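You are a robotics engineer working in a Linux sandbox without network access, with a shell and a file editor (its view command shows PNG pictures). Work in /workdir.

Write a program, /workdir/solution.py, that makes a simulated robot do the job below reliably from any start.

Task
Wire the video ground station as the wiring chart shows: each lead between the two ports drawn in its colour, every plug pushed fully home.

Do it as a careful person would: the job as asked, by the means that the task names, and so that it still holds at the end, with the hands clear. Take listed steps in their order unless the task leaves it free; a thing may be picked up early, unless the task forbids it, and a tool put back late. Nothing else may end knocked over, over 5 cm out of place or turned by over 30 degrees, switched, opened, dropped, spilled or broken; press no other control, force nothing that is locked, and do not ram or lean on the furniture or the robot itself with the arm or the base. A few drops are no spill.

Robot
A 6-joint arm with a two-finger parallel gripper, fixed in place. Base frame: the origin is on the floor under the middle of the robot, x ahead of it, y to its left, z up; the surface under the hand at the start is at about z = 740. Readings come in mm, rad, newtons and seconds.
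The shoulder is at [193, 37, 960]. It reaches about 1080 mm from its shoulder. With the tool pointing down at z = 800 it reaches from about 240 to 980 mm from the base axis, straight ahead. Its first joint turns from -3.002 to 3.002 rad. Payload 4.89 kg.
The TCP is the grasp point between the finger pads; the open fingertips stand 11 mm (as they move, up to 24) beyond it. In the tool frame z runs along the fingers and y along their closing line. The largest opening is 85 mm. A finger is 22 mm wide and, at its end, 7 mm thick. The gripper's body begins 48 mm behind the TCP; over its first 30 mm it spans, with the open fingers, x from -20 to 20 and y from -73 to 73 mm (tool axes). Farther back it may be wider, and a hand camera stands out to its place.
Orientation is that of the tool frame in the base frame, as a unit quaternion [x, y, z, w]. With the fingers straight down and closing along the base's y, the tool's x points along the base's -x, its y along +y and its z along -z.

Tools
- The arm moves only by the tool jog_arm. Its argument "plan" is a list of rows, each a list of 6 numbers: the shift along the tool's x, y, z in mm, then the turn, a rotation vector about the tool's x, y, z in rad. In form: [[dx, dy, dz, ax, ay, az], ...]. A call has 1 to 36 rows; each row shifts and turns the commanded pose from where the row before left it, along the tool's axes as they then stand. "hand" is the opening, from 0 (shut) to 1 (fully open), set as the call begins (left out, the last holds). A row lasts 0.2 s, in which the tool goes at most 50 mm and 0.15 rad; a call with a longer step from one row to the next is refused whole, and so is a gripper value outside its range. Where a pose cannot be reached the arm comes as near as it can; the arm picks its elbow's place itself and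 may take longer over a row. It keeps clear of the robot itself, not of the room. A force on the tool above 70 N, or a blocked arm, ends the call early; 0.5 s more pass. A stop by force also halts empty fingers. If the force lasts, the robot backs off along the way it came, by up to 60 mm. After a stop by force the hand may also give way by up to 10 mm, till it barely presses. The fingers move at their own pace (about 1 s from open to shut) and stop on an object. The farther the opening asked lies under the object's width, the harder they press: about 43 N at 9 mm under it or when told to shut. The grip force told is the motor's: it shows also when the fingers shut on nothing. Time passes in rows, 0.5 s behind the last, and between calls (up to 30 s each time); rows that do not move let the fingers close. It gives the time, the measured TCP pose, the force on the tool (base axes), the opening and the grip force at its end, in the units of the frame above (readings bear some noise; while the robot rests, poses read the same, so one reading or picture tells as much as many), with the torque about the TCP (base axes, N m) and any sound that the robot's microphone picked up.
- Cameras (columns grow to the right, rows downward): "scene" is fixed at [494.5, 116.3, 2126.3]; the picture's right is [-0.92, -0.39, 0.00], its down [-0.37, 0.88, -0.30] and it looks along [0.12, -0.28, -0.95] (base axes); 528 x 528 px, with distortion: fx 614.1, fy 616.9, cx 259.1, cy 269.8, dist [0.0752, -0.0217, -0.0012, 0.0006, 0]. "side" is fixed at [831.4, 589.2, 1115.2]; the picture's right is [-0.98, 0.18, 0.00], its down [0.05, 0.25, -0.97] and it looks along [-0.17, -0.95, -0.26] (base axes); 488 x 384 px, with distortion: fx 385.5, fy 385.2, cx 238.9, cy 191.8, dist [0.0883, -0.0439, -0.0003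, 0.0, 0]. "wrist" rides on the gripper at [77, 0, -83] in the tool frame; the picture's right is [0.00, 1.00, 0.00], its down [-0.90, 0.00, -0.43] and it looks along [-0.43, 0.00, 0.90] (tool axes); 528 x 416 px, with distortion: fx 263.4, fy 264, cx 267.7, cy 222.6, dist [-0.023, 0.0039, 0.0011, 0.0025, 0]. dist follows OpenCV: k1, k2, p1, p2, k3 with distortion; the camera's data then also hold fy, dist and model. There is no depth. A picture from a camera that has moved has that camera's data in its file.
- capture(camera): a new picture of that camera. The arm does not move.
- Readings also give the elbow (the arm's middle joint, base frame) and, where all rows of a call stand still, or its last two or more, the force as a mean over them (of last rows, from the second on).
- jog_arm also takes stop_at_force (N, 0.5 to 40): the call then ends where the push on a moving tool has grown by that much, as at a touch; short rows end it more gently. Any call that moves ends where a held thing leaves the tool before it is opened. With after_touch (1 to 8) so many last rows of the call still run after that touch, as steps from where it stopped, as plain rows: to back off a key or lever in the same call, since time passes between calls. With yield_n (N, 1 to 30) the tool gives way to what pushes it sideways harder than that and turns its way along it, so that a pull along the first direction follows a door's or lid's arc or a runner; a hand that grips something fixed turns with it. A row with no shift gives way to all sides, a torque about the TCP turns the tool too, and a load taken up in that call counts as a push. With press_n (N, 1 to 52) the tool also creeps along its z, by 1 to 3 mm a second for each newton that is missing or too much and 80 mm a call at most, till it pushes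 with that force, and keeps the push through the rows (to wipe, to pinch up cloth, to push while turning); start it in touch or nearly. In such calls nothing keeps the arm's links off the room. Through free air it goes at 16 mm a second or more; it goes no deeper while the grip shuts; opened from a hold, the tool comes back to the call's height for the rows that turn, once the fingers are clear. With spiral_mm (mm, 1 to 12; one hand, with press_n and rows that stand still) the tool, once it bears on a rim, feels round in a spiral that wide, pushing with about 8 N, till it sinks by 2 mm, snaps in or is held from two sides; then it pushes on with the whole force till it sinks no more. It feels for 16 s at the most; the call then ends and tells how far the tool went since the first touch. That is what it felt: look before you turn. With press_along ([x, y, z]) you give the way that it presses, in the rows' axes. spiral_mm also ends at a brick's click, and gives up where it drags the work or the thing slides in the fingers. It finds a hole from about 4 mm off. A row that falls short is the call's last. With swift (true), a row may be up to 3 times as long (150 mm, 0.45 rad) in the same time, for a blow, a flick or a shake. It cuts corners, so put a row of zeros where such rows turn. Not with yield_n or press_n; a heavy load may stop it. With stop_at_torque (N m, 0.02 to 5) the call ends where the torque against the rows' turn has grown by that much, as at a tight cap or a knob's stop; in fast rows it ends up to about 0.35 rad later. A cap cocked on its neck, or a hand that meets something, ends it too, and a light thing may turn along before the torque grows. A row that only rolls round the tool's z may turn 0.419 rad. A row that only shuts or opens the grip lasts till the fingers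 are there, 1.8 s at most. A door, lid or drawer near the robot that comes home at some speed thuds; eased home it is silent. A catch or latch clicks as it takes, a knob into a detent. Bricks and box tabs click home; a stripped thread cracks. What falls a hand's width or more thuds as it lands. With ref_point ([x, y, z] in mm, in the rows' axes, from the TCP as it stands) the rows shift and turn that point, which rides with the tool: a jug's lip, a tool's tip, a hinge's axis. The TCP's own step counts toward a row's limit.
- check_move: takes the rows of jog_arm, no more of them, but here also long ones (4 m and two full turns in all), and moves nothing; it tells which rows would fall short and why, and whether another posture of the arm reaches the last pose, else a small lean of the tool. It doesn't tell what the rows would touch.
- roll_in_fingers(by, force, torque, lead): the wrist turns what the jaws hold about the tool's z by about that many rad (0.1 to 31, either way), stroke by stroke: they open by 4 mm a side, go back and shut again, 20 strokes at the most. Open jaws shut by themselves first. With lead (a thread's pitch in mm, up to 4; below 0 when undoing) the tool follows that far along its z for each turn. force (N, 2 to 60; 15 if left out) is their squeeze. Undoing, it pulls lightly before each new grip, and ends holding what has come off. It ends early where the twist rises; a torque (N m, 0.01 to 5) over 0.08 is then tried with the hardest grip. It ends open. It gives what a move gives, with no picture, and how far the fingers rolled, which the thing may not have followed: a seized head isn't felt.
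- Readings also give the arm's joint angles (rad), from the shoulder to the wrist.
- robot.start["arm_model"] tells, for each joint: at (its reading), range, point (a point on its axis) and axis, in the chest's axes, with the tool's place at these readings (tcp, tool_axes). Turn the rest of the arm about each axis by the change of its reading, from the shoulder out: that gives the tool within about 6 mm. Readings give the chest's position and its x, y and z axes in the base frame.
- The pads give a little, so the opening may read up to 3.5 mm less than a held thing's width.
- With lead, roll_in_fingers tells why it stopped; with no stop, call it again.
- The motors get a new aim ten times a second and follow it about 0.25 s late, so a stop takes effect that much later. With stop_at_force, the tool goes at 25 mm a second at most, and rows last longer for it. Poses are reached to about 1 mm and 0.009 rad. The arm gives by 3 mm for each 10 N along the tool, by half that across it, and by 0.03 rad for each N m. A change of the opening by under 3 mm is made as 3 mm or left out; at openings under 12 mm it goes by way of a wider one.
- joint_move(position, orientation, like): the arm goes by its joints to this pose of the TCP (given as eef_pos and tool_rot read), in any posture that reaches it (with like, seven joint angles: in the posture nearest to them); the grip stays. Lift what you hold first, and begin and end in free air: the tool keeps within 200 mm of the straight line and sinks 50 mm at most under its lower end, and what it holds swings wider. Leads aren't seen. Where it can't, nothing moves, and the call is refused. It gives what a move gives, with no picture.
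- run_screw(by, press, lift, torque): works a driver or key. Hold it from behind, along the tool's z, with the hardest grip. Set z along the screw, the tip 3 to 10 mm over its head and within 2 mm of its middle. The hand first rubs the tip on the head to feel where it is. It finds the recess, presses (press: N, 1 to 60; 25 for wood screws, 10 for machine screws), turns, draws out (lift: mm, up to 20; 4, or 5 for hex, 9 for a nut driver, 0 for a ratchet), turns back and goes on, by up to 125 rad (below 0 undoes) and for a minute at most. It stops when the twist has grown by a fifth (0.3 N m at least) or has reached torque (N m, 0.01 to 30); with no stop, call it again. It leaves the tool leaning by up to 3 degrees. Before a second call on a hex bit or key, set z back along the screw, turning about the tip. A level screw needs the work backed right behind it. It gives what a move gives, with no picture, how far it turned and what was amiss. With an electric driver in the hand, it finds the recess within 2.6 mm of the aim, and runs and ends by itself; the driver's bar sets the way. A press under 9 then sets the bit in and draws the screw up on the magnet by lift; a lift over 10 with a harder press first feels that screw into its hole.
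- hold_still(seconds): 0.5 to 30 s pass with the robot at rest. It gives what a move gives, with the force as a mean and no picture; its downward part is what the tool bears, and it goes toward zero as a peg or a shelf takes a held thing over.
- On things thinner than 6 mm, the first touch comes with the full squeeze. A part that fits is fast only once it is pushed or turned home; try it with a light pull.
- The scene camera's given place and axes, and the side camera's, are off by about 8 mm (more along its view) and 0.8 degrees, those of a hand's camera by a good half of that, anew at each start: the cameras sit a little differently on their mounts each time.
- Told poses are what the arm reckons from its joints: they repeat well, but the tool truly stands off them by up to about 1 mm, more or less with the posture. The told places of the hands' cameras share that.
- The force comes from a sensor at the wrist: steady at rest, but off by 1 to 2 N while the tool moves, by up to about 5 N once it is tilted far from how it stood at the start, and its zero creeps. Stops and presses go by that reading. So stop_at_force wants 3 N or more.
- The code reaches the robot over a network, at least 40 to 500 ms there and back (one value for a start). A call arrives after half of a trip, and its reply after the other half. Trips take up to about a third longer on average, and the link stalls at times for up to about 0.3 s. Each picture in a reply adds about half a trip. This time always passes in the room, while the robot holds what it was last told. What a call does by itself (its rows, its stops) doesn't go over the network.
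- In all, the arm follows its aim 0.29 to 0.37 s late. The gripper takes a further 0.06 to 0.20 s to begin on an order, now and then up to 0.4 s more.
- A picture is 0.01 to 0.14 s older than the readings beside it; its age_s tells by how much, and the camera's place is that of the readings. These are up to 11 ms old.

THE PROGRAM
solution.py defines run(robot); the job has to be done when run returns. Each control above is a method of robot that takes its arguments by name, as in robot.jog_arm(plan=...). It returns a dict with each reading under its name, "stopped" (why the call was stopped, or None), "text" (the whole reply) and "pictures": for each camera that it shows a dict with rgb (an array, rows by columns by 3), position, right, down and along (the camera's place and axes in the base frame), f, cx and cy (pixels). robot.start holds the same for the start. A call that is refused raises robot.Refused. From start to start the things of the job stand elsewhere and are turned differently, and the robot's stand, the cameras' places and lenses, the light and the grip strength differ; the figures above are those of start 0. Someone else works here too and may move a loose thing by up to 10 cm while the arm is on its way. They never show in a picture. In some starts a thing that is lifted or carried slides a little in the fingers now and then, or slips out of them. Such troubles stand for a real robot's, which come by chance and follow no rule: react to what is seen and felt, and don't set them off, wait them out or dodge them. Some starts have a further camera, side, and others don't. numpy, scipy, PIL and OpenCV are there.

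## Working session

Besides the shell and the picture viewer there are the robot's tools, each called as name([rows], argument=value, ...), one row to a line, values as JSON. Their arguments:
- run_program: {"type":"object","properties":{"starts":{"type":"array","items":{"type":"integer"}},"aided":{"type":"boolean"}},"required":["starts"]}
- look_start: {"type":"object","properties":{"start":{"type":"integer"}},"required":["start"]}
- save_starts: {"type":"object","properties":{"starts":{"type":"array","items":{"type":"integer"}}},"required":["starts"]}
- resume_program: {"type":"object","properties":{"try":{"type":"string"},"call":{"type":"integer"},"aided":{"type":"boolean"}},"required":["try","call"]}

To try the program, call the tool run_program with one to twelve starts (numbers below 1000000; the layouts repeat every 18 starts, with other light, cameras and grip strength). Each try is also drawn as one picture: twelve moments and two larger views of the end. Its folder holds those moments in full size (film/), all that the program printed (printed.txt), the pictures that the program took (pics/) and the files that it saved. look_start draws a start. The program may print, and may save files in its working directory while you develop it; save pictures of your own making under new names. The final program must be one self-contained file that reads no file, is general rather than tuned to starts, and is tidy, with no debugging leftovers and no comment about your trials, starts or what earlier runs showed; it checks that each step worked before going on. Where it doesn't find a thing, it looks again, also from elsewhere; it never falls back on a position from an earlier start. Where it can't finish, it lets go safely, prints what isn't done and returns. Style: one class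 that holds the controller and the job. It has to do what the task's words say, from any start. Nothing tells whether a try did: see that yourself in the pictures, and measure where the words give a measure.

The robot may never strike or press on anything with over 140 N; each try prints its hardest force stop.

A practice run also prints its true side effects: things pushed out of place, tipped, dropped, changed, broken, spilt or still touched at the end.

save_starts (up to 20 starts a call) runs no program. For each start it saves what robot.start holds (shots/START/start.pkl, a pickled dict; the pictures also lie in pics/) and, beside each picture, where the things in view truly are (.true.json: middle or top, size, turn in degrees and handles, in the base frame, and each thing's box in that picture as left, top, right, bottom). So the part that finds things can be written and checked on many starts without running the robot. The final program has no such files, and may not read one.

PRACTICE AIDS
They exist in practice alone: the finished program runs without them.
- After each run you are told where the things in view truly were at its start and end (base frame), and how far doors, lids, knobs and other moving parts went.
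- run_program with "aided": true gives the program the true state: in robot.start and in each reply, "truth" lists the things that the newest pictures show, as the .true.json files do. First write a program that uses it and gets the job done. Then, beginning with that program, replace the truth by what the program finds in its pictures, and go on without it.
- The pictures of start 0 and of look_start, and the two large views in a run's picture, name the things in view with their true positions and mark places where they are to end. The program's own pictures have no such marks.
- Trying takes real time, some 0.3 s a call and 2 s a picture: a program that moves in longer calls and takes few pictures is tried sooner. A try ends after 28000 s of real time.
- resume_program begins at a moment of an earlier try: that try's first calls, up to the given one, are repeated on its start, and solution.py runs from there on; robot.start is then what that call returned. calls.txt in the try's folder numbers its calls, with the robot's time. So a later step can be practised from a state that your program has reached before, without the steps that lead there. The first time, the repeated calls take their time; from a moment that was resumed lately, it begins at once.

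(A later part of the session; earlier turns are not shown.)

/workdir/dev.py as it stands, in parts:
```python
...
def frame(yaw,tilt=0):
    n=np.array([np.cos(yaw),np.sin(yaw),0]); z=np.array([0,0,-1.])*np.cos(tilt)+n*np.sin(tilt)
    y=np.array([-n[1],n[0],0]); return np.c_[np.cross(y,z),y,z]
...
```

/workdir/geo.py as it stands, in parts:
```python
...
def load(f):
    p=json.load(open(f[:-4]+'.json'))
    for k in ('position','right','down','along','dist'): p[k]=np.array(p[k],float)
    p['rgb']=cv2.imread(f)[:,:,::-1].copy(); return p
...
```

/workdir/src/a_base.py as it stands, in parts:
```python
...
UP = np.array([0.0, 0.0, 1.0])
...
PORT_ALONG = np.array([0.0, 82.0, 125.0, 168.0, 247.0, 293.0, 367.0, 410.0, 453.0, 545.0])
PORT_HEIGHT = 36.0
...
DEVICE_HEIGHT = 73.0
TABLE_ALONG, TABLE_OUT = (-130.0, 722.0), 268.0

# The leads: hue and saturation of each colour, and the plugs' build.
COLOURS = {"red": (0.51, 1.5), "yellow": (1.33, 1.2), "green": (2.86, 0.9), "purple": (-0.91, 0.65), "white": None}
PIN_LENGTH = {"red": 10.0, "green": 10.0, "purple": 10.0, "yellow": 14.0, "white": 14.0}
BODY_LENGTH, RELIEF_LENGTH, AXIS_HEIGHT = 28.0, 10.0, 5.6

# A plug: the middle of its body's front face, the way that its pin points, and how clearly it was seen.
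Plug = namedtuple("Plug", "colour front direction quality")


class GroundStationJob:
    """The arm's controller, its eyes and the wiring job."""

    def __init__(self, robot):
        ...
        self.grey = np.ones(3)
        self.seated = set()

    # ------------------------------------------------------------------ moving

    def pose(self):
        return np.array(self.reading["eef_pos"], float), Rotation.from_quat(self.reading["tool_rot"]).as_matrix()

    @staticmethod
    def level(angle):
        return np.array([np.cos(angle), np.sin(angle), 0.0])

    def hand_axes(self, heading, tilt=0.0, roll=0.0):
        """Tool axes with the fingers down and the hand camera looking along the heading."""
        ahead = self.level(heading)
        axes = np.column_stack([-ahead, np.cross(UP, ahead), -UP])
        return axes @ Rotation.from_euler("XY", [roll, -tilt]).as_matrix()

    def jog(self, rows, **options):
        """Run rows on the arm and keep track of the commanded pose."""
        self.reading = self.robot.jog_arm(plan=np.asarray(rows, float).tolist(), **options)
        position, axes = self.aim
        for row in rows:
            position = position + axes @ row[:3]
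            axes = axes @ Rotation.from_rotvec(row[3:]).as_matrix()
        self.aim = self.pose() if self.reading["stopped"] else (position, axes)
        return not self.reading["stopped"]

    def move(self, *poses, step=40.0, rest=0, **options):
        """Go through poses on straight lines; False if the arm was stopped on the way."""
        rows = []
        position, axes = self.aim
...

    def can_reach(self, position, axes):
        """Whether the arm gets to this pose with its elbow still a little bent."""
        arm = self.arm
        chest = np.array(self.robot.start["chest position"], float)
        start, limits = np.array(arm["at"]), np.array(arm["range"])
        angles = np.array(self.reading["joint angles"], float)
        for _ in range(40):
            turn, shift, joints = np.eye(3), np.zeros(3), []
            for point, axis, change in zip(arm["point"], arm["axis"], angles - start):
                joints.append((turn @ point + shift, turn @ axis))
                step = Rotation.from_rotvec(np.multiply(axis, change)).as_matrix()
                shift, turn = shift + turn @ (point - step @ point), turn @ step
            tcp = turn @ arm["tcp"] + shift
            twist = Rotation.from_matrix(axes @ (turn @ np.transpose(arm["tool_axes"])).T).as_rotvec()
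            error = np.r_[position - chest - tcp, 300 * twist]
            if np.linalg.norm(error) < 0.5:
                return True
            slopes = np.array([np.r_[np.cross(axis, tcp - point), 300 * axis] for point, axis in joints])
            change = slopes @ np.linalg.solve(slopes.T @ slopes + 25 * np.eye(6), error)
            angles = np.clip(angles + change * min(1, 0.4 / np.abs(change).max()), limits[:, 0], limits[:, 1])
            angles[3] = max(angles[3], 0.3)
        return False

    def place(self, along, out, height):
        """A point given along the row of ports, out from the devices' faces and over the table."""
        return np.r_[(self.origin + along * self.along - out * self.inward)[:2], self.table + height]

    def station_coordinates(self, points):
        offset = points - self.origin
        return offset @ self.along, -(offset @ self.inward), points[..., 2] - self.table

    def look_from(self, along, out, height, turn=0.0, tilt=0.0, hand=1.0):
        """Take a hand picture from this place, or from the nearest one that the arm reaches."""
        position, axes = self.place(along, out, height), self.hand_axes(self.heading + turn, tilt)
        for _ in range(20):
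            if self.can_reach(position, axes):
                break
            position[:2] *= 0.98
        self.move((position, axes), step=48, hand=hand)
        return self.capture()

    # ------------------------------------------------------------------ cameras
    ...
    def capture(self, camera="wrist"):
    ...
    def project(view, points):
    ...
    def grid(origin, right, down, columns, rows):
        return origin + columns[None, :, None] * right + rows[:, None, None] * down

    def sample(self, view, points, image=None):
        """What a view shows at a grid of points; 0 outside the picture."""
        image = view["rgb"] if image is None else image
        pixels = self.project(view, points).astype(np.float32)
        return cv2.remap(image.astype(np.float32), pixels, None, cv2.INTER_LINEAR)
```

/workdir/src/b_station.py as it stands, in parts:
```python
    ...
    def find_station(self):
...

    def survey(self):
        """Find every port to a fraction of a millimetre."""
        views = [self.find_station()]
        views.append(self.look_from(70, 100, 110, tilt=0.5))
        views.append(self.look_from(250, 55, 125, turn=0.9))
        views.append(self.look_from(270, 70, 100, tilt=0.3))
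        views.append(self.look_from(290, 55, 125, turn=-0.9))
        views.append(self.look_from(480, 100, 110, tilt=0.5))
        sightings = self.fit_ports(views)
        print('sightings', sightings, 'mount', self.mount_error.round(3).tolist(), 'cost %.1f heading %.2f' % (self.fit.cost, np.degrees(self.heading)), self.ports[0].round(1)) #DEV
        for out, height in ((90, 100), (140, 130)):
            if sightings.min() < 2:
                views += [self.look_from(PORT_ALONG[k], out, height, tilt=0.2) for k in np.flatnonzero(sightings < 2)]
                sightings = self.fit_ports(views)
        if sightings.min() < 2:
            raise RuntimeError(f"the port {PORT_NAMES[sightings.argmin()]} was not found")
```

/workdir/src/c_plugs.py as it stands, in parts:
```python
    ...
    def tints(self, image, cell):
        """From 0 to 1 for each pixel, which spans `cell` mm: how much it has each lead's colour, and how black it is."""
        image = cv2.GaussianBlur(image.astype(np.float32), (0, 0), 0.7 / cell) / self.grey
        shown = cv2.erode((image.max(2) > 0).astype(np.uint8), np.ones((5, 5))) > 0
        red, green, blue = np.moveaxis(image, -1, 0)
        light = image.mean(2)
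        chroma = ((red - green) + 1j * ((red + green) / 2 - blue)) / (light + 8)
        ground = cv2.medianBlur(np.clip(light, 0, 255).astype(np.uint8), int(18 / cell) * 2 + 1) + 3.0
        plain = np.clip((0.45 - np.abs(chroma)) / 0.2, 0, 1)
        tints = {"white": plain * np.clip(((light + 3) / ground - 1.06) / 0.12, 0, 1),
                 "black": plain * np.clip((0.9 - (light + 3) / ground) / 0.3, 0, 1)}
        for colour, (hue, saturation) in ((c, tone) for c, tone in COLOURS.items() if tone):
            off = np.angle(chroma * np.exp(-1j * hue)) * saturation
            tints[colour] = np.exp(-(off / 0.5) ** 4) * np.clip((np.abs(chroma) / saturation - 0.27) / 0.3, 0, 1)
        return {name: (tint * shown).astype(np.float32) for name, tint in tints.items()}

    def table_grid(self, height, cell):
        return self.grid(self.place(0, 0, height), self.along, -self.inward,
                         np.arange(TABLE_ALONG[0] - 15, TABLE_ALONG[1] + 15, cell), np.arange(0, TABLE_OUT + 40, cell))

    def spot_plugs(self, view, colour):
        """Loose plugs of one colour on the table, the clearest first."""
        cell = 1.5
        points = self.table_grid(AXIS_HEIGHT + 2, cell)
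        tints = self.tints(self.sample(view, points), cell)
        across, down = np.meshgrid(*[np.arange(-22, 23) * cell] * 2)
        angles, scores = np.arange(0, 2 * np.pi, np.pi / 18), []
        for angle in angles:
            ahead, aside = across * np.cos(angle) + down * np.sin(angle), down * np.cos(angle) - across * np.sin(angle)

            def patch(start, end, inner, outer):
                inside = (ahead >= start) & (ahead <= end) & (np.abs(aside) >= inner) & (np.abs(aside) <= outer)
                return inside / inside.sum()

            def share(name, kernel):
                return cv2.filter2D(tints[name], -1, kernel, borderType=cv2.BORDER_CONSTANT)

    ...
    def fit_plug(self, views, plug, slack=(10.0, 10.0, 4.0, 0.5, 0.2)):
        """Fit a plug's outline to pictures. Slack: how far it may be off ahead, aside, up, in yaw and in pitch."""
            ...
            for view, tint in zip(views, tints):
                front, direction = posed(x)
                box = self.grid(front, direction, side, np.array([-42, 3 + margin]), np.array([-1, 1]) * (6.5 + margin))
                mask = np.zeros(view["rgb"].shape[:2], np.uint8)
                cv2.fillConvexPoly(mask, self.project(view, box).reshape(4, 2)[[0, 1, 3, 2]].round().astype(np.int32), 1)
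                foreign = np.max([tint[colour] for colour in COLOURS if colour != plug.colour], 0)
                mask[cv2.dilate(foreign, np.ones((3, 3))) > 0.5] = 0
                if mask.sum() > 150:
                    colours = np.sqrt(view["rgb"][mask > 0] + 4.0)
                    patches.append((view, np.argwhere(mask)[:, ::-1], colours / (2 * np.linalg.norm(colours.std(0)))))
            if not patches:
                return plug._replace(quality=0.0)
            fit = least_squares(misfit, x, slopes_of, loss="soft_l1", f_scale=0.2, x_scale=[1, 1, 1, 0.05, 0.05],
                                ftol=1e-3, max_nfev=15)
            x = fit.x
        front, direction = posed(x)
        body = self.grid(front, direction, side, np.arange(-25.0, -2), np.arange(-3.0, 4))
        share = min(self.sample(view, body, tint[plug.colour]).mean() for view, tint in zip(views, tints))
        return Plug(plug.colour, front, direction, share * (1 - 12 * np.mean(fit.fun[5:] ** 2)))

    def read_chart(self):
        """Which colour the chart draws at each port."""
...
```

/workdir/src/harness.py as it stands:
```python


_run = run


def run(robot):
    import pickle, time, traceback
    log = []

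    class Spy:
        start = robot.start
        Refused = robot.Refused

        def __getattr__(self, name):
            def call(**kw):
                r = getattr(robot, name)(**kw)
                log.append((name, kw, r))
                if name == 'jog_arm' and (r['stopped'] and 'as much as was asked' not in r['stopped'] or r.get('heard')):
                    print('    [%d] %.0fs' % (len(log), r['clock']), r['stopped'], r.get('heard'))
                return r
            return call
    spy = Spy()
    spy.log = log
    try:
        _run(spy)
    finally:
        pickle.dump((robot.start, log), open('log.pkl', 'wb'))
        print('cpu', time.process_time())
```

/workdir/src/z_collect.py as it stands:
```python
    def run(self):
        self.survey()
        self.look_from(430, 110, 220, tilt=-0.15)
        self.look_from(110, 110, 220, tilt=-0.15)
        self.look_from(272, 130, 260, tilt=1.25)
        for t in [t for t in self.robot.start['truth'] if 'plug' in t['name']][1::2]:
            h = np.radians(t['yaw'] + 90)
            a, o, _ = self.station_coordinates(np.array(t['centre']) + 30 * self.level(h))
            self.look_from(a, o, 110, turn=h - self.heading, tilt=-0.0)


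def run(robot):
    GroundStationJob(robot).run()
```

View /workdir/v/a.png

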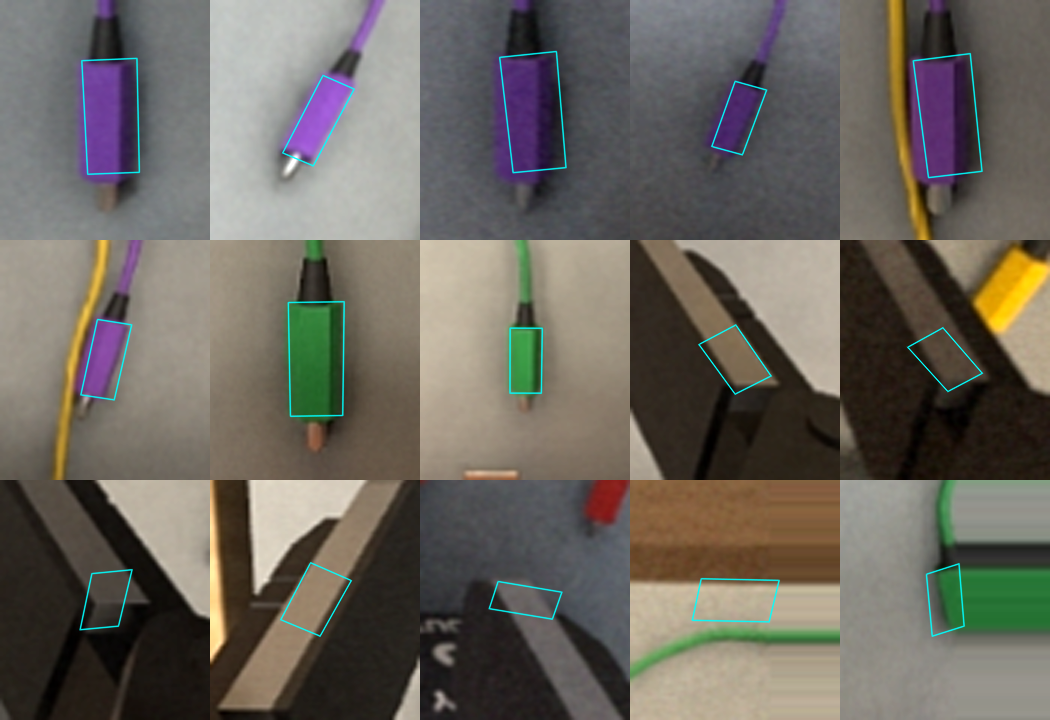

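```bash
cd /workdir && python - <<'E'
s=open('src/c_plugs.py').read()
s=s.replace('''                    colours = np.sqrt(view["rgb"][mask > 0] + 4.0)
''','''                    colours = view["rgb"][mask > 0] + 8.0
                    light = colours.mean(1, keepdims=True)
                    colours = np.hstack([colours / light, 0.2 * np.log(light)])
''')
s=s.replace('''    def table_grid(self, height, cell):
        return self.grid(self.place(0, 0, height), self.along, -self.inward,
                         np.arange(TABLE_ALONG[0] - 15, TABLE_ALONG[1] + 15, cell), np.arange(0, TABLE_OUT + 40, cell))
''','''    def table_tints(self, view, points, cell):
        """Tints of a grid of points on the table, and which of the points the view shows beyond the fingers."""
        position, axes = view["tool"]
        fingers = self.project(view, position + axes @ [13, 0, 25])[1]
        rows = np.arange(len(view["rgb"]))[:, None] + np.zeros(view["rgb"].shape[1])
        along, out, _ = self.station_coordinates(points)
        shown = self.sample(view, points, rows < fingers) > 0.99
        shown &= (along > TABLE_ALONG[0]) & (along < TABLE_ALONG[1]) & (out > 0) & (out < TABLE_OUT)
        image = self.sample(view, points)
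        image[~shown] = np.median(image[shown], 0) if shown.any() else 0
        return self.tints(image, cell), shown

    def table_grid(self, height, cell):
        return self.grid(self.place(0, 0, height), self.along, -self.inward,
                         np.arange(*TABLE_ALONG, cell), np.arange(0, TABLE_OUT, cell))
''')
s=s.replace("        tints = self.tints(self.sample(view, points), cell)\n        across","        tints, _ = self.table_tints(view, points, cell)\n        across")
s=s.replace('''        shown = cv2.erode((image.max(2) > 0).astype(np.uint8), np.ones((5, 5))) > 0
''','')
s=s.replace("        return {name: (tint * shown).astype(np.float32) for name, tint in tints.items()}","        return {name: tint.astype(np.float32) for name, tint in tints.items()}")
open('src/c_plugs.py','w').write(s)
E
cat src/a_base.py src/b_station.py src/c_plugs.py src/z_collect.py src/harness.py > solution.py; python t9.py
```

```text
rrgpgypyww 1.02
5  red n2 min0.96 bad0.38 | gre n5 min0.94 bad0.40 | pur n6 min0.56 bad0.46 | yel n5 min0.77 bad0.46 | whi n4 min0.85 bad0.34 | 0.9 0.98
rrgpgypyww 0.7
   bad 6 green 14 [113.  77.   6.] 0.61 fit 0.45
6  red n4 min0.91 bad0.36 | gre n5 min0.40 bad0.61 | pur n6 min0.97 bad0.45 | yel n5 min0.78 bad0.38 | whi n4 min0.86 bad0.35 | 0.57 0.43
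rrgpgypyww 0.5
   bad 7 white 16 [393. 216.   6.] 0.54 fit 0.0
7  red n4 min0.65 bad0.38 | gre n6 min0.78 bad0.43 | pur n6 min0.96 bad0.47 | yel n5 min0.84 bad0.47 | whi n4 min0.74 bad0.54 | 0.82 0.64
rrgpgypyww 0.72
   bad 8 yellow 16 [430. 104.   6.] 0.61 fit 0.87
8  red n4 min0.44 bad0.38 | gre n5 min0.93 bad0.41 | pur n6 min0.96 bad0.47 | yel n4 min0.82 bad0.61 | whi n4 min0.97 bad0.38 | 0.77 0.52
rrgpgypyww 0.56
12  red n4 min0.47 bad0.36 | gre n5 min0.88 bad0.35 | pur n6 min0.55 bad0.47 | yel n5 min0.81 bad0.39 | whi n4 min0.79 bad0.38 | 0.9 0.61
rrgpgypyww 0.71
14  red n4 min0.93 bad0.42 | gre n5 min0.95 bad0.38 | pur n6 min0.94 bad0.46 | yel n5 min0.85 bad0.43 | whi n4 min0.86 bad0.35 | 0.72 0.54
rrgpgypyww 0.54
   bad 16 purple 16 [361. 120.   6.] 0.5 fit 0.12
   bad 16 yellow 16 [420. 117.   6.] 0.53 fit 0.78
   bad 16 white 16 [371.  46.   6.] 0.57 fit 0.02
16  red n4 min0.89 bad0.37 | gre n5 min0.94 bad0.40 | pur n6 min0.88 bad0.50 | yel n4 min0.87 bad0.53 | whi n3 min0.91 bad0.57 | 0.62 0.46
rrgpgypyww 0.49
21  red n4 min0.32 bad0.37 | gre n5 min0.90 bad0.38 | pur n6 min0.94 bad0.48 | yel n5 min0.74 bad0.42 | whi n4 min0.84 bad0.38 | 0.57 0.68
[[ 5.    4.   -0.59  0.91 -1.25  0.71 -2.83  0.64]
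 [ 6.    0.    0.56  0.81 -2.    0.2   1.2   0.97]
 [ 7.    3.    0.41 -0.18 -0.63  0.36  3.58  0.97]
 [ 7.    4.   -0.04  0.68  0.09  0.46  0.26  0.51]
 [12.    1.    1.96  0.54 -3.55 -0.11  2.85  0.96]
 [12.    4.   -0.06  0.95  0.69  0.62 -0.46  0.61]
 [14.    0.    0.93 -0.78 -1.72 -0.58  0.43  0.97]
 [14.    4.   -0.56 -0.63  0.64  0.32 -0.4   0.67]
 [16.    2.    0.13  1.   -1.72  0.1   2.25  0.97]
 [21.    1.   -0.06  0.36 -0.36  0.17 -2.83  0.97]
 [21.    4.   -0.09  0.9  -0.29 -0.07  2.61  0.64]]
[11.12  2.    0.01  0.47 -0.55  0.04  0.42  0.91] [5.25 1.41 0.55 0.52 0.91 0.37 1.42 0.12]
```

```bash
cd /workdir && python - <<'E'
s=open('src/c_plugs.py').read()
s=s.replace('''        fingers = self.project(view, position + axes @ [13, 0, 25])[1]
''','''        fingers = self.project(view, position + axes @ [13, 0, self.finger_reach(view["opening"]) + 1])[1]
''')
s=s.replace("        return Plug(plug.colour, front, direction, share * (1 - 12 * np.mean(fit.fun[5:] ** 2)))","        return Plug(plug.colour, front, direction, share)")
open('src/c_plugs.py','w').write(s)

s=open('src/a_base.py').read()
s=s.replace('''TABLE_ALONG, TABLE_OUT = (-130.0, 722.0), 268.0
''','''TABLE_ALONG, TABLE_OUT = (-130.0, 722.0), 268.0

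# What the hand keeps off, as ranges along the row, out from the faces and over the table:
# the devices, the aerials, the screen and the tabs that hold the devices down.
OBSTACLES = [(-60, 660, -300, 1, 0, 76), (228, 312, -90, -40, 0, 140), (500, 670, -200, -30, 0, 175),
             *[(along - 13, along + 13, 0, 22, -5, 6) for along in (125, 270, 410, 586)]]

# The hand's outline at places along the tool's z: the place, x from and to, and y beyond half the opening.
HAND_OUTLINE = np.array([(-160, -45, 95, 40), (-80, -40, 95, 55), (-64, -20, 20, 56), (-48, -20, 20, 52),
                         (-28, -20, 20, 41), (-18, -19, 19, 30), (-13, -14, 14, 22), (5, -11, 11, 14),
                         (23, -11, 11, 7)], float)
FULL_OPENING, GRASP_OPENING = 85.0, 21.0
GRASP_SETBACK, GRASP_DEPTH, HOVER = 21.0, 18.7, 55.0
''')
s=s.replace('''    def place(self, along''','''    @staticmethod
    def finger_reach(opening):
        """How far the fingertips stand beyond the TCP."""
        return np.interp(opening, [13, 30, 60, 85], [23.5, 22.7, 18.5, 11])

    def is_clear(self, position, axes, opening=GRASP_OPENING):
        """Whether the hand in this pose keeps off the station and the plugs that are in."""
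        depths = np.arange(-160, 23.1, 3)
        back, forth, aside = (np.interp(depths, HAND_OUTLINE[:, 0], column)[:, None] for column in HAND_OUTLINE.T[1:])
        x, y = (share.ravel() for share in np.meshgrid(np.linspace(0, 1, 5), np.linspace(-1, 1, 11)))
        hand = np.stack(np.broadcast_arrays(back + (forth - back) * x, (aside + opening / 2) * y, depths[:, None]), -1)
        hand = np.stack(self.station_coordinates(position + hand @ axes.T), -1).reshape(-1, 3)
        plugs = [(PORT_ALONG[k] - 8, PORT_ALONG[k] + 8, 0, 48, 0, PORT_HEIGHT + 8) for k in self.seated]
        return not any(((hand > box[::2]) & (hand < box[1::2])).all(1).any() for box in OBSTACLES + plugs)

    def place(self, along''')
s=s.replace('''            position[:2] *= 0.98
''','''            position[:2] *= 0.98
        while not self.is_clear(position - 10 * UP, axes, hand * FULL_OPENING):
            position[2] += 10
''')
open('src/a_base.py','w').write(s)

s=open('src/b_station.py').read()
s=s.replace('''        views = [self.find_station()]
''','''        views = [self.find_station()]
        self.feel_table()
''')
s=s.replace('''    def survey(self):''','''    def overview(self, along):
        return self.look_from(np.clip(along, 60, 540), 75, 245, tilt=-0.15)

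    def feel_table(self):
        """Learn the table's colour, and its height from a touch with the fingertips at a bare spot."""
        view, axes = self.overview(300), self.hand_axes(self.heading)
        grey = np.median(self.sample(view, self.table_grid(0, 4.0)[15:55, 60:150]), axis=(0, 1))
        self.grey = grey / grey.mean()
        for _ in range(3):
            spot = self.bare_spot(view, None, self.place(300, 90, 0))
            self.move((spot + 75 * UP, axes), hand=13 / FULL_OPENING, rest=2)
            unloaded, tips = self.reading["mean force"][2], self.finger_reach(13)
            self.move((spot + (tips + 5) * UP, axes), stop_at_force=5)
            self.move((spot + (tips - 8) * UP, axes), step=0.6, stop_at_force=4)
            self.settle()
            height = self.pose()[0][2] - tips
            print('table %.2f force %.1f' % (height, self.reading["mean force"][2] - unloaded)) #DEV
            self.move((spot + 130 * UP, axes))
            if abs(height - self.table) < 2.5:
                break
            view = self.overview(300)
        self.table = height

    def survey(self):''')
open('src/b_station.py','w').write(s)
s=open('src/a_base.py').read()
s=s.replace('''    def can_reach(self''','''    def settle(self):
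        """Rest for a moment; gives the mean force on the tool."""
        self.jog(np.zeros((2, 6)))
        return np.array(self.reading["mean force"], float)

    def can_reach(self''')
open('src/a_base.py','w').write(s)
E
python - <<'E'
import pickle
s,log=pickle.load(open('/workdir/runs/005_start0/log.pkl','rb'))
n=0
for k,(name,kw,r) in enumerate(log):
    if name=='jog_arm' and (r.get('heard') or r['stopped']) and n<4:
        n+=1; print(k,{a:b for a,b in kw.items() if a!='plan'},len(kw['plan']),kw['plan'][0]); print({a:b for a,b in r.items() if a not in('pictures','text','truth','chest axes','joint angles','elbow','chest position')})
print(sorted({a for _,_,r in log for a in r}))
E
```

```text
Traceback (most recent call last):
  File "<stdin>", line 2, in <module>
ValueError: too many values to unpack (expected 2)
```

```bash
cd /workdir && python - <<'E'
import pickle
log=pickle.load(open('/workdir/runs/005_start0/log.pkl','rb'))
n=0
for k,e in enumerate(log):
    name,kw,r=e[-3:]
    if name=='jog_arm' and (r.get('heard') or r['stopped']) and n<4:
        n+=1; print(k,{a:b for a,b in kw.items() if a!='plan'},len(kw['plan']),kw['plan'][0]); print({a:b for a,b in r.items() if a not in('pictures','text','truth','chest axes','joint angles','elbow','chest position')})
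print(sorted({a for e in log for a in e[-1]}))
E
```

```text
['pictures', 'stopped', 'taken', 'text', 'truth']
```

```bash
cd /workdir && python - <<'E'
import pickle
log=pickle.load(open('/workdir/runs/005_start0/log.pkl','rb'))
print(type(log),len(log),[type(x) for x in log[0]])
s,log=pickle.load(open('/workdir/runs/007_start5/log.pkl','rb'))
r=log[2][2]; print({a:b for a,b in r.items() if a not in('pictures','truth')})
E
head -c 2500 runs/005_start0/printed.txt; grep -n "def \|stop" exp.py | head -30
```

```text
<class 'list'> 8 [<class 'str'>, <class 'dict'>, <class 'dict'>]
{'stopped': None, 'text': "clock: 4.3\neef_pos: [650.5, -150.6, 849.3]\ntool_rot: [0.365, 0.897, -0.095, 0.23]\nforce: [-1.9, -0.4, 0.1]\ntorque: [0.03, -0.26, 0.09]\nwidth: 85.1\ngrip_force: 0.0\njoint angles: [-0.4, 0.456, 0.0, 2.094, 3.023, 1.751, 0.33]\nelbow: [235.1, -66.0, 1342.1]\njoints allow a turn about the tool's z of: [2.618, -3.316]\nchest position: [0.1, 0.1, 959.9]\nchest axes: [[1.0, 0.0001, 0.0], [-0.0001, 1.0, 0.0], [0.0, 0.0, 1.0]]", 'clock': 4.3, 'eef_pos': [650.5, -150.6, 849.3], 'tool_rot': [0.365, 0.897, -0.095, 0.23], 'force': [-1.9, -0.4, 0.1], 'torque': [0.03, -0.26, 0.09], 'width': 85.1, 'grip_force': 0.0, 'joint angles': [-0.4, 0.456, 0.0, 2.094, 3.023, 1.751, 0.33], 'elbow': [235.1, -66.0, 1342.1], "joints allow a turn about the tool's z of": [2.618, -3.316], 'chest position': [0.1, 0.1, 959.9], 'chest axes': [[1.0, 0.0001, 0.0], [-0.0001, 1.0, 0.0], [0.0, 0.0, 1.0]]}
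  pre depth -6.0 y -0.1 z 0.1  F -0.1 -0.2 -0.2 None  12.2
yellow 0 0 depth 3.4 y -0.2 z -0.0  F 3.7 -0.6 -1.1 None  15.4
  pre depth -6.0 y 1.5 z 0.6  F 0.0 -0.3 0.1 None  17.9
yellow 1 0 depth 3.6 y 0.3 z -0.1  F 4.5 -2.2 1.3 None  21.2
  pre depth -6.2 y 2.3 z -0.3  F 0.4 -0.1 -0.5 None  23.7
yellow 2 0 depth 1.5 y 0.9 z -0.5  F 1.8 -2.0 0.2 None stopped in row 12: the force on the tool changed by as much as was asked; the commanded pose now lies on the row's line, as far al 27.0
  pre depth -6.5 y 4.6 z 1.0  F 0.6 0.1 -0.4 None  29.6
yellow 3 0 depth -0.0 y 4.1 z 0.9  F 2.1 0.1 -0.3 None stopped in row 12: the force on the tool changed by as much as was asked; the commanded pose now lies on the row's line, as far al 32.8
  pre depth -5.2 y -1.2 z -0.3  F 0.4 0.1 -0.2 None  35.3
yellow -1 0 depth 3.9 y -0.2 z -0.2  F 4.2 1.8 1.1 None  38.6
  pre depth -5.1 y -1.6 z -0.7  F 0.0 -0.1 0.1 None  41.1
yellow -2 0 depth 3.7 y -0.2 z -0.4  F 4.8 3.5 1.1 None  44.3
  pre depth -6.0 y -2.3 z -0.5  F -0.1 -0.3 0.1 None  46.9
yellow -3 0 depth -0.2 y -2.6 z 0.3  F 1.4 0.1 -0.1 None stopped in row 11: the force on the tool changed by as much as was asked; the commanded pose now lies on the row's line, as far al 49.8
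  pre depth -5.8 y -0.1 z 0.4  F 0.2 0.2 0.1 None  52.3
yellow 0 1 depth 3.6 y 0.2 z -0.0  F 4.2 0.0 -0.5 None  55.6
  pre depth -5.5 y -0.5 z 1.3  F -0.1 -0.1 -0.4 None  58.1
yellow 0 2 depth 3.5 y 0.1 z -0.1  F 4.0 1.1 -1.7 None  61.4
  pre depth -6.0 y 0.6 z 2.1  F -0.0 0.6 -0.3 None  64.0
yellow 0 3 depth 2.5 y -0.2 z 0.4  F 3.5 1.2 -3.1 None  67.2
  pre depth -6.2 y -0.2 z -1.2  F 0.3 0.3 0.4 None  69.8
yellow 0 -1 depth 0.9 y 0.1 z -0.9  F 0.4 0.1 -0.1 None stopped in row 12: the force on the tool changed by as much as was asked; the commanded pose now lies on the row's line, as far al 73.0
  pre depth -6.0 y -0.8 z -2.6  F 0.5 0.1 -0.8 None  75.4
yellow 0 -2 depth -0.2 y -0.5 z -2.8  F 1.1 0.2 -0.6 None stopped in row 11: the force on the tool changed by as much as was asked; the commanded pose now lies on the row's line, as far al 78.4
  pre depth -5.9 y 0.4 z -2.6  F 0.6 -0.1 0.2 None  80.9
yellow 0 -3 depth -0.0 y 0.1 z -2.4  F 1.7 -0.1 0.0 None stopped in row 11: the force on the tool changed by as much as was asked; the commanded pose now lies on the row's line, as far al 83.9
   cap 0 [([685.0, -293.0, 774.0], -135.0, 89), ([490.0, -385.0, 746.0], 164.0, 90)]
spiral depth 10.9 y 1.0 z 1.3  F 1.4 0.7 -0.1 None stopped in row 10: it sank and 1:def run(robot):
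13:        def rep(tag):
15:            print(tag,'depth %.1f y %.1f z %.1f  F %.1f %.1f %.1f'%(e@n,e@Y,e[2],-F@n,F@Y,F[2]),r.get('heard'),(r['stopped'] or '')[:130],r['clock'])
18:            d.move(q+n*5+Y*dy+Z*dz,R,step=1,stop_at_force=9); rep(f'{col} {dy} {dz}')
24:        d.move(d.cmd[0]+n*8,R,step=1,stop_at_force=20); rep('push')
28:        d.move(d.cmd[0]+n*12,R,step=1,stop_at_force=30); rep('push')
```

```bash
cd /workdir && python - <<'E'
s=open('src/b_station.py').read()
a=s.index('        for _ in range(3):\n            spot = self.bare_spot'); b=s.index('    def survey')
s=s[:a]+'''        for along in (300, 220, 380):
            spot = self.bare_spot(view, self.place(along, 90, 0)) + self.finger_reach(13) * UP
            self.move((spot + 70 * UP, axes), (spot + 12 * UP, axes), hand=13 / FULL_OPENING, rest=2)
            touched = not self.move((spot - 12 * UP, axes), step=1, stop_at_force=5)
            surprise = self.pose()[0][2] - spot[2]
            print('table %.2f' % (self.table + surprise), self.reading['force']) #DEV
            self.move((spot + 110 * UP, axes))
            self.table += surprise
            if touched and abs(surprise) < 2:
                return
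            view = self.overview(300)
        raise RuntimeError("the table's height could not be felt")

'''+s[b:]
open('src/b_station.py','w').write(s)
E
cat > src/d_hands.py <<'E'

    # ------------------------------------------------------------------ choosing holds

    def clutter(self, view, points, cell, own=None):
        """Where a grid on the table shows leads, leaving out one colour; what isn't seen counts a little."""
        tints, shown = self.table_tints(view, points, cell)
        leads = np.max([tints[colour] for colour in COLOURS if colour != own], 0)
        return np.where(shown, leads > 0.55, 0.1).astype(np.float32)

    def bare_spot(self, view, near, own=None, avoid=None):
        """A bare place on the table near a point, with room for a plug and the fingers."""
        cell = 2.0
        points = self.table_grid(0, cell)
        along, out, _ = self.station_coordinates(points)
        cost = 4000 * cv2.blur(self.clutter(view, points, cell, own), (27, 37))
        cost += np.linalg.norm(points - near, axis=-1)
        cost[(out < 85) | (out > TABLE_OUT - 75) | (along < TABLE_ALONG[0] + 70) | (along > TABLE_ALONG[1] - 70)] += 1e4
        if avoid is not None:
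            cost[np.linalg.norm((points - avoid)[..., :2], axis=-1) < 35] += 1e3
        spots = points.reshape(-1, 3)[np.argsort(cost, axis=None)[:4000:20]]
        return next((spot for spot in spots if self.can_reach(spot + 90 * UP, self.hand_axes(self.heading))), spots[0])

    def hold_pose(self, point, direction, raised=0.0):
        """A pose with the fingertips astride a point of a lead, leaning if it is far away; None if there is none."""
        upright = self.hand_axes(np.arctan2(direction[1], direction[0]))
        sideways = np.cross(point, UP) / np.hypot(*point[:2])
        tips = np.array([[x, y, 23.2] for x in (-11, 11) for y in (-17, 17)])
        for lean in (0.0, 0.06, 0.12, 0.18):
            axes = Rotation.from_rotvec(lean * sideways).as_matrix() @ upright
            position = point - GRASP_DEPTH * axes[:, 2]
            lowest = (position + tips @ axes.T)[:, 2].min()
            position = position - max(self.table + 0.5 + raised - lowest, 0) * axes[:, 2]
            if self.is_clear(position, axes) and self.can_reach(position + (HOVER + 10) * UP, axes):
                return position, axes
        return None

    def in_the_way(self, view, colour, point, direction, inner):
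        """The area of leads that the fingers would come down on, either side of a point."""
        ahead = self.level(np.arctan2(direction[1], direction[0]))
        span = np.arange(-45, 45.1)
        points = self.grid(np.r_[point[:2], self.table + 3], ahead, np.cross(UP, ahead), span, span)
        along, aside = np.abs(np.meshgrid(span, span))
        under = (along <= 13) & (aside <= GRASP_OPENING / 2 + 8)
        foreign, any_lead = self.clutter(view, points, 1.0, colour), self.clutter(view, points, 1.0)
        return (foreign > 0.5)[under].sum() + ((any_lead > 0.5) & (foreign < 0.5))[under & (aside > inner)].sum()

    def trace_cord(self, view, plug):
        """Points of a plug's cord, from the relief on, each with the cord's direction towards the plug."""
        span = np.arange(-160, 160.1)
        points = self.grid(np.r_[plug.front[:2], self.table + 3], np.eye(3)[0], np.eye(3)[1], span, span)
        tint = cv2.GaussianBlur(self.table_tints(view, points, 1.0)[0][plug.colour], (0, 0), 1.2)
        at, way, cord = -(BODY_LENGTH + RELIEF_LENGTH) * complex(*plug.direction[:2]), -complex(*plug.direction[:2]), []
        for _ in range(18):
            ways = way * np.exp(1j * np.linspace(-0.6, 0.6, 25))
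            ahead = at + np.outer(ways, [3, 5, 7, 9]) + (160 + 160j)
            shares = tint[ahead.imag.round().astype(int), ahead.real.round().astype(int)].mean(1)
            if shares.max() < 0.2:
                break
            way = ways[(shares + 0.1 * (ways / way).real).argmax()]
            at += 6 * way
            cord.append((points[160, 160] + [at.real, at.imag, 0], -np.array([way.real, way.imag, 0])))
        return cord

    # ------------------------------------------------------------------ handling plugs

    def look_closely(self, plug):
        """Look at a plug from near by; gives the view and the plug's better place, or None if it isn't there."""
        along, out, _ = self.station_coordinates(plug.front - 25 * plug.direction)
        view = self.look_from(along + (60 if along < 450 else -60), max(out - 50, 5), 125)
        near = [other for other in self.spot_plugs(view, plug.colour)
                if np.linalg.norm(other.front - plug.front) < 25 and other.quality > 0.45]
        if not near:
            return view, None
        plug = self.fit_plug([view], near[0], (10, 10, 0.5, 0.5, 0.02))
        return view, plug if plug.quality > 0.4 else None

    def grip(self, position, axes):
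        """From above a pose, go down to it and shut the fingers; gives the opening, or None if blocked."""
        self.move((position + 14 * UP, axes), step=15, stop_at_force=8)
        if not self.reading["stopped"]:
            self.move((position, axes), step=2, stop_at_force=6)
        short = self.pose()[0][2] - position[2]
        print('  down: short %.1f' % short, self.reading['force']) #DEV
        if short > 6:
            self.let_go()
            return None
        self.jog(np.zeros((4, 6)), hand=0.0)
        return self.reading["width"]

    def let_go(self):
        """Open the fingers a little and lift the hand straight up."""
        self.jog(np.zeros((3, 6)), hand=(GRASP_OPENING + 3) / FULL_OPENING)
        position, axes = self.aim
        self.move((position + 25 * UP, axes), step=12, stop_at_force=10)
        self.move((np.r_[position[:2], self.table + 125], axes))

    def carry(self, *poses):
        """Move what the fingers hold; False if its cord caught or it was lost."""
        return self.move(*poses, step=20, stop_at_force=9)

    def pick(self, view, plug):
        """Take a plug by its body and lift it; gives it in the tool's frame, or None if that didn't work."""
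        pose = self.hold_pose(plug.front - GRASP_SETBACK * plug.direction, plug.direction)
        self.move((pose[0] + 110 * UP, pose[1]), (pose[0] + HOVER * UP, pose[1]), hand=GRASP_OPENING / FULL_OPENING)
        above = self.capture()
        seen = self.fit_plug([view, above], plug)
        heights = seen.front[2] - np.array([0, BODY_LENGTH]) * seen.direction[2] - self.table - AXIS_HEIGHT
        print('  seen', np.round(self.station_coordinates(seen.front), 1), 'yaw %.0f' % np.degrees(np.arctan2(seen.direction[1], seen.direction[0]) - self.heading), 'heights', heights.round(1), 'q %.2f' % seen.quality) #DEV
        if seen.quality < 0.4 or np.linalg.norm((seen.front - plug.front)[:2]) > 6:
            return None
        if np.abs(heights).max() < 2:
            flat = self.level(np.arctan2(seen.direction[1], seen.direction[0]))
            seen = seen._replace(front=np.r_[seen.front[:2], self.table + AXIS_HEIGHT], direction=flat)
            seen = self.fit_plug([view, above], seen, (3, 3, 0.1, 0.1, 0.003))
        pose = self.hold_pose(seen.front - GRASP_SETBACK * seen.direction, seen.direction)
        width = pose and self.grip(*pose)
        if not width or not 9.5 < width < 13.8:
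            print('  bad width', width) #DEV
            self.let_go()
            return None
        position, axes = self.pose()
        front, direction = axes.T @ (seen.front - position), axes.T @ seen.direction
        print('  width %.1f' % width, front.round(1), direction.round(3)) #DEV
        return Plug(plug.colour, front * [1, 0, 1], direction * [1, 0, 1], seen.quality)

    def check_hold(self, held):
        """Where a picture shows the plug between the fingers, in the tool's frame."""
        view = self.capture()
        position, axes = view["tool"]
        plug = held._replace(front=position + axes @ held.front, direction=axes @ held.direction)
        plug = self.fit_plug([view], plug, (0.5, 0.3, 0.8, 0.01, 0.02))
        return plug._replace(front=axes.T @ (plug.front - position), direction=axes.T @ plug.direction)

    def port_pose(self, port, held):
        """The hand's pose in which the held plug is home in a port, rolled if it is far away; None if there is none."""
        for roll in (0.0, 0.06, -0.06, 0.12, -0.12, 0.18, -0.18, 0.26, -0.26):
            axes = self.hand_axes(self.heading, np.arcsin(held.direction[2]), roll)
            position = self.ports[port] - axes @ held.front
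            if self.is_clear(position - self.inward, axes) and self.can_reach(position + 6 * self.inward, axes):
                return position, axes
        return None

    def push_home(self, home, axes, pin):
        """Push the held plug into the port that it stands before; True if it snapped in all the way."""
        def depth():
            return pin + (self.pose()[0] - home) @ self.inward

        def push(force):
            self.move((self.aim[0] + (pin - depth() + 0.3 * force + 2) * self.inward, axes), step=1, stop_at_force=force)
            print('  push %d: depth %.1f' % (force, depth()), self.reading.get("heard"), ((self.pose()[0] - home) @ np.array([self.along, UP]).T).round(1), self.reading['force']) #DEV
            return "snap" in str(self.reading.get("heard"))

        snapped = push(9)
        if depth() < 2:
            self.jog(np.zeros((10, 6)), press_n=12, spiral_mm=5, press_along=(axes.T @ self.inward).tolist())
            snapped = "snap" in str(self.reading.get("heard"))
            self.aim = self.pose()
            print('  spiral: depth %.1f' % depth(), self.reading['stopped']) #DEV
            if depth() < 2:
                return False
        snapped = push(24) or snapped
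        if not snapped or depth() < pin - 1:
            snapped = push(32) or snapped
        return depth() > pin - (2.5 if snapped else 1.0)

    def insert(self, held, port):
        """Bring the held plug to a port and push it home; False leaves it in the hand, clear of the port."""
        pin, (position, axes), goal = PIN_LENGTH[held.colour], self.aim, self.port_pose(port, held)
        if goal is None:
            return False
        lifted = position + 50 * UP
        clear = lifted - max(85 - self.station_coordinates(lifted)[1], 0) * self.inward
        if not self.carry((lifted, axes), (clear, axes), (goal[0] - 70 * self.inward + 18 * UP, goal[1])):
            return False
        seen = self.check_hold(held)
        print('  held: shift', (seen.front - held.front).round(1), (seen.direction - held.direction).round(3), 'q %.2f' % seen.quality, 'w', self.reading['width']) #DEV
        goal = self.port_pose(port, seen)
        if goal is None or seen.quality < 0.4 or np.linalg.norm(seen.front - held.front) > 2.5:
            return False
        home, axes = goal
        before = home - (pin + 5) * self.inward
        if self.carry((before - 12 * self.inward, axes), (before, axes)):
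            self.settle()
            error = before - self.pose()[0]
            self.move((self.aim[0] + 0.7 * (error - (error @ self.inward) * self.inward), axes))
            if self.push_home(home, axes, pin):
                return True
        self.move((self.pose()[0] - (pin + 8) * self.inward, axes), step=5, stop_at_force=30)
        return False

    def put_down(self, spot, height):
        """Lay what the fingers hold on the table at a spot, pointing at the station, and let go."""
        position, axes = self.aim
        over, upright = np.r_[spot[:2], max(position[2], self.table + height + 22)], self.hand_axes(self.heading)
        if not self.carry((np.r_[position[:2], over[2]], axes), (over, upright)):
            over, upright = self.aim
        self.move((np.r_[over[:2], self.table + height + 0.5], upright), step=4, stop_at_force=5)
        self.let_go()

    def shift(self, view, plug, spot):
        """Pull a plug that can't be taken well to a bare spot, by whatever part of its lead is free."""
        holds = [(plug.front - back * plug.direction, plug.direction, 9, back) for back in (21, 14, 28, 34)]
        holds += [(point, direction, 6, 44 + 6 * k) for k, (point, direction) in enumerate(self.trace_cord(view, plug))]
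        costs = [self.in_the_way(view, plug.colour, *hold[:3]) + 0.3 * hold[3] for hold in holds]
        for k in np.argsort(costs):
            point, direction, _, back = holds[k]
            pose = self.hold_pose(point, direction)
            if pose:
                break
        else:
            return
        print('  shift by hold at', back, 'cost', costs[k], 'to', np.round(self.station_coordinates(spot))) #DEV
        self.move((pose[0] + 110 * UP, pose[1]), (pose[0] + HOVER * UP, pose[1]), hand=GRASP_OPENING / FULL_OPENING)
        width = self.grip(*pose)
        print('  width', width) #DEV
        if width is not None:
            self.put_down(spot - min(back - GRASP_SETBACK, 40) * self.inward, self.pose()[0][2] - self.table)

    # ------------------------------------------------------------------ the job

    def gap_at(self, view, port):
        """How far the plug in a port stands off the device's face, or None if the view shows no plug there."""
        plug = self.fit_plug([view], Plug(self.chart[port], self.ports[port], self.inward, 0), (6, 1, 0.2, 0.03, 0.01))
        print('  port %d gap %.1f q %.2f' % (port, (self.ports[port] - plug.front) @ self.inward, plug.quality)) #DEV
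        return (self.ports[port] - plug.front) @ self.inward if plug.quality > 0.4 else None

    def find_loose(self, colour):
        """The loose plugs of a lead, from left to right, and the view that shows them."""
        ports = [k for k, drawn in enumerate(self.chart) if drawn == colour]
        wanted, middle = len(set(ports) - self.seated), PORT_ALONG[ports].mean()
        best = None
        for along in (middle, middle + 170, middle - 170):
            view = self.overview(along)
            plugs = [plug for plug in self.spot_plugs(view, colour) if plug.quality > 0.55][:wanted]
            if best is None or len(plugs) > len(best[0]):
                best = sorted(plugs, key=lambda plug: plug.front @ self.along), view
            if len(plugs) == wanted:
                break
        return best

    def next_plug(self, plugs, ports):
        """Which of a lead's loose plugs goes in next, and where."""
        if len(plugs) == len(ports):
            return min(zip(plugs, ports), key=lambda pair: np.linalg.norm(pair[0].front - self.ports[pair[1]]))
        return plugs[0], min(ports, key=lambda port: np.linalg.norm(plugs[0].front - self.ports[port]))

    def connect(self, colour):
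        """Plug in what is still loose of one lead."""
        for attempt in range(10):
            ports = [k for k, drawn in enumerate(self.chart) if drawn == colour and k not in self.seated]
            if not ports:
                return
            plugs, wide = self.find_loose(colour)
            print(colour, 'try', attempt, '%.0fs' % self.reading['clock'], [(np.round(self.station_coordinates(p.front)[:2]).tolist(), round(np.degrees(np.arctan2(p.direction[1], p.direction[0]) - self.heading)), round(float(p.quality), 2)) for p in plugs]) #DEV
            if not plugs:
                continue
            plug, port = self.next_plug(plugs, ports)
            view, plug = self.look_closely(plug)
            if plug is None:
                continue
            point = plug.front - GRASP_SETBACK * plug.direction
            spot = self.bare_spot(wide, self.place(PORT_ALONG[port], 120, 0), colour, point)
            if self.hold_pose(point, plug.direction) is None or self.in_the_way(view, colour, point, plug.direction, 9) > 12:
                self.shift(view, plug, spot)
                continue
            held = self.pick(view, plug)
            if held is None:
                continue
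            if self.insert(held, port):
                self.let_go()
                self.seated.add(port)
            else:
                self.put_down(spot, GRASP_DEPTH + AXIS_HEIGHT)

    def run(self):
        self.survey()
        self.chart = self.read_chart()
        for colour in dict.fromkeys(self.chart):
            self.connect(colour)
        for along in (90, 290, 480):
            view = self.look_from(along, 5, 190, tilt=0.0)
            for port in self.seated:
                if abs(PORT_ALONG[port] - along) < 100:
                    self.gap_at(view, port)
        print('seated', sorted(self.seated), '%.0fs' % self.reading['clock']) #DEV
        self.overview(300)


def run(robot):
    GroundStationJob(robot).run()
E
cat > build.sh <<'E'
#!/bin/sh
cd /workdir && cat src/a_base.py src/b_station.py src/c_plugs.py src/d_hands.py src/harness.py > solution.py && python -c "import solution"
E
chmod +x build.sh; sed -i "s/print('    \[%d\] %.0fs' % (len(log), r\['clock'\]), r\['stopped'\], r.get('heard'))/print('    [%d] %.0fs' % (len(log), r['clock']), (r['stopped'] or '')[:150], r.get('heard'))/; s/ or r.get('heard')):/ or r.get('heard') and 'snap' not in str(r['heard'])):/" src/harness.py; ./build.sh
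```

```text
(no output)
```

run_program(starts=[7], aided=true)

```text
start 7: the program ran to its end; ended at 1542 s after 809 calls; force stops 0; side effects: none; picture: runs/008_start7/film.png
truly, at the start (base frame, mm): red lead middle [837.0, -34.0, 742.0]; red plug middle [923.0, -93.0, 746.0], turned -148.0 degrees; red plug middle [855.0, -136.0, 746.0], turned -148.0 degrees; green lead middle [679.0, -194.0, 742.0]; green plug middle [774.0, -235.0, 746.0], turned -136.0 degrees; green plug middle [717.0, -291.0, 746.0], turned -136.0 degrees; purple lead middle [590.0, -267.0, 742.0]; purple plug middle [665.0, -338.0, 746.0], turned -156.0 degrees; purple plug middle [592.0, -370.0, 746.0], turned -156.0 degrees; yellow lead middle [404.0, -286.0, 738.0]; yellow plug middle [508.0, -305.0, 746.0], turned -123.0 degrees; yellow plug middle [464.0, -372.0, 746.0], turned -123.0 degrees; white lead middle [368.0, -443.0, 742.0]; white plug middle [431.0, -527.0, 746.0], turned -166.0 degrees; white plug middle [353.0, -547.0, 746.0], turned -166.0 degrees
truly, at the end (base frame, mm): red lead middle [714.0, -57.0, 742.0]; red plug middle [809.0, -92.0, 746.0], turned -131.0 degrees; red plug middle [763.0, -146.0, 746.0], turned -133.0 degrees; green lead middle [623.0, -167.0, 742.0]; green plug middle [728.0, -171.0, 746.0], turned -112.0 degrees; green plug middle [686.0, -251.0, 746.0], turned -119.0 degrees; purple lead middle [625.0, -294.0, 754.0]; purple plug middle [751.0, -233.0, 746.0], turned -106.0 degrees; purple plug middle [648.0, -431.0, 776.0], turned -135.0 degrees; yellow lead middle [447.0, -340.0, 742.0]; yellow plug middle [519.0, -302.0, 746.0], turned -102.0 degrees; yellow plug middle [566.0, -398.0, 746.0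], turned -108.0 degrees; white lead middle [380.0, -411.0, 744.0]; white plug middle [489.0, -438.0, 746.0], turned -134.0 degrees; white plug middle [357.0, -546.0, 746.0], turned 175.0 degrees
2   0.7  18.4] [-1.    -0.001 -0.002]
  held: shift [-1.3  0.1 -4.4] [ 0.025 -0.012 -0.22 ] q 0.93 w 12.7
white try 2 1289s [([489.0, 114.0], 0, 0.99), ([667.0, 131.0], -50, 0.91)]
  seen [487.5 114.3   5.7] yaw 1 heights [0.1 0.5] q 0.92
  down: short 0.7 [0.0, 0.6, 0.2]
  width 12.7 [-20.3   1.   19.4] [-1.    -0.003  0.004]
  held: shift [-0.4 -0.7 -1.7] [ 0.005 -0.035 -0.093] q 0.90 w 12.7
white try 3 1320s [([464.0, 88.0], 0, 0.99), ([667.0, 131.0], -50, 0.91)]
  seen [461.6  89.4   5.9] yaw 2 heights [0.3 0.7] q 0.91
  down: short 0.4 [-0.4, 0.6, 0.2]
  width 12.7 [-20.1   0.4  19. ] [-1.    -0.002 -0.002]
  held: shift [-1.3 -0.6 -1.6] [ 0.007 -0.032 -0.108] q 0.90 w 12.7
white try 4 1350s [([491.0, 111.0], 0, 0.99), ([667.0, 131.0], -50, 0.9)]
  seen [489.6 111.1   5.5] yaw 1 heights [-0.1  0.2] q 0.92
  down: short 0.4 [-0.1, 0.9, 0.5]
  width 12.7 [-20.    0.2  19. ] [-1.     0.003 -0.001]
  held: shift [-1.2  0.1 -3.3] [ 0.015 -0.012 -0.173] q 0.92 w 12.7
white try 5 1380s [([464.0, 90.0], 0, 0.99), ([665.0, 131.0], -50, 0.83)]
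  seen [461.7  89.7   5.5] yaw 2 heights [-0.1  0.4] q 0.92
  down: short 0.9 [-0.2, 1.1, 0.2]
  width 12.7 [-20.   -0.   19.5] [-1.    -0.     0.001]
  held: shift [-1.5 -0.  -1.2] [ 0.008 -0.014 -0.129] q 0.94 w 12.7
white try 6 1411s [([491.0, 111.0], 0, 0.99), ([667.0, 131.0], -50, 0.87)]
  seen [489.1 111.1   5.3] yaw 1 heights [-0.3  0.4] q 0.95
  down: short 0.7 [-0.2, 1.5, 0.2]
  width 12.7 [-19.5  -0.3  19.3] [-1.    -0.008  0.002]
  held: shift [ 0.6 -4.1 -0.5] [ 0.009 -0.131 -0.003] q 0.59 w 12.7
white try 7 1443s [([462.0, 90.0], 0, 0.99), ([667.0, 131.0], -50, 0.89)]
  seen [460.7  89.5   5.7] yaw 2 heights [0.1 0.9] q 0.93
  down: short 1.7 [-0.1, 0.8, 0.3]
  width 12.7 [-19.7  -0.1  20.5] [-1.    -0.003  0.005]
  held: shift [-0.2 -0.5 -0.3] [ 0.001 -0.029 -0.038] q 0.90 w 12.7
white try 8 1473s [([489.0, 112.0], 0, 0.98), ([665.0, 131.0], -50, 0.88)]
  seen [487.3 113.4   5.8] yaw 1 heights [0.2 0.9] q 0.91
  down: short 1.9 [-0.3, 0.3, 0.7]
  width 12.7 [-19.5  -0.3  20.6] [-1.    -0.004 -0.002]
  held: shift [-0.2 -0.9 -2.4] [ 0.004 -0.043 -0.072] q 0.86 w 12.7
white try 9 1504s [([460.0, 83.0], 0, 0.99), ([665.0, 131.0], -50, 0.86)]
  seen [457.3  84.7   5.6] yaw 2 heights [0.  0.5] q 0.89
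  down: short 1.9 [0.1, 0.8, 0.8]
  width 12.7 [-19.6   0.4  20.6] [-1.     0.003 -0.   ]
  held: shift [-0.3 -0.4 -0.4] [ 0.001 -0.026 -0.037] q 0.90 w 12.7
  port 6 gap 0.1 q 1.00
seated [6] 1539s
cpu 192.420532443
```

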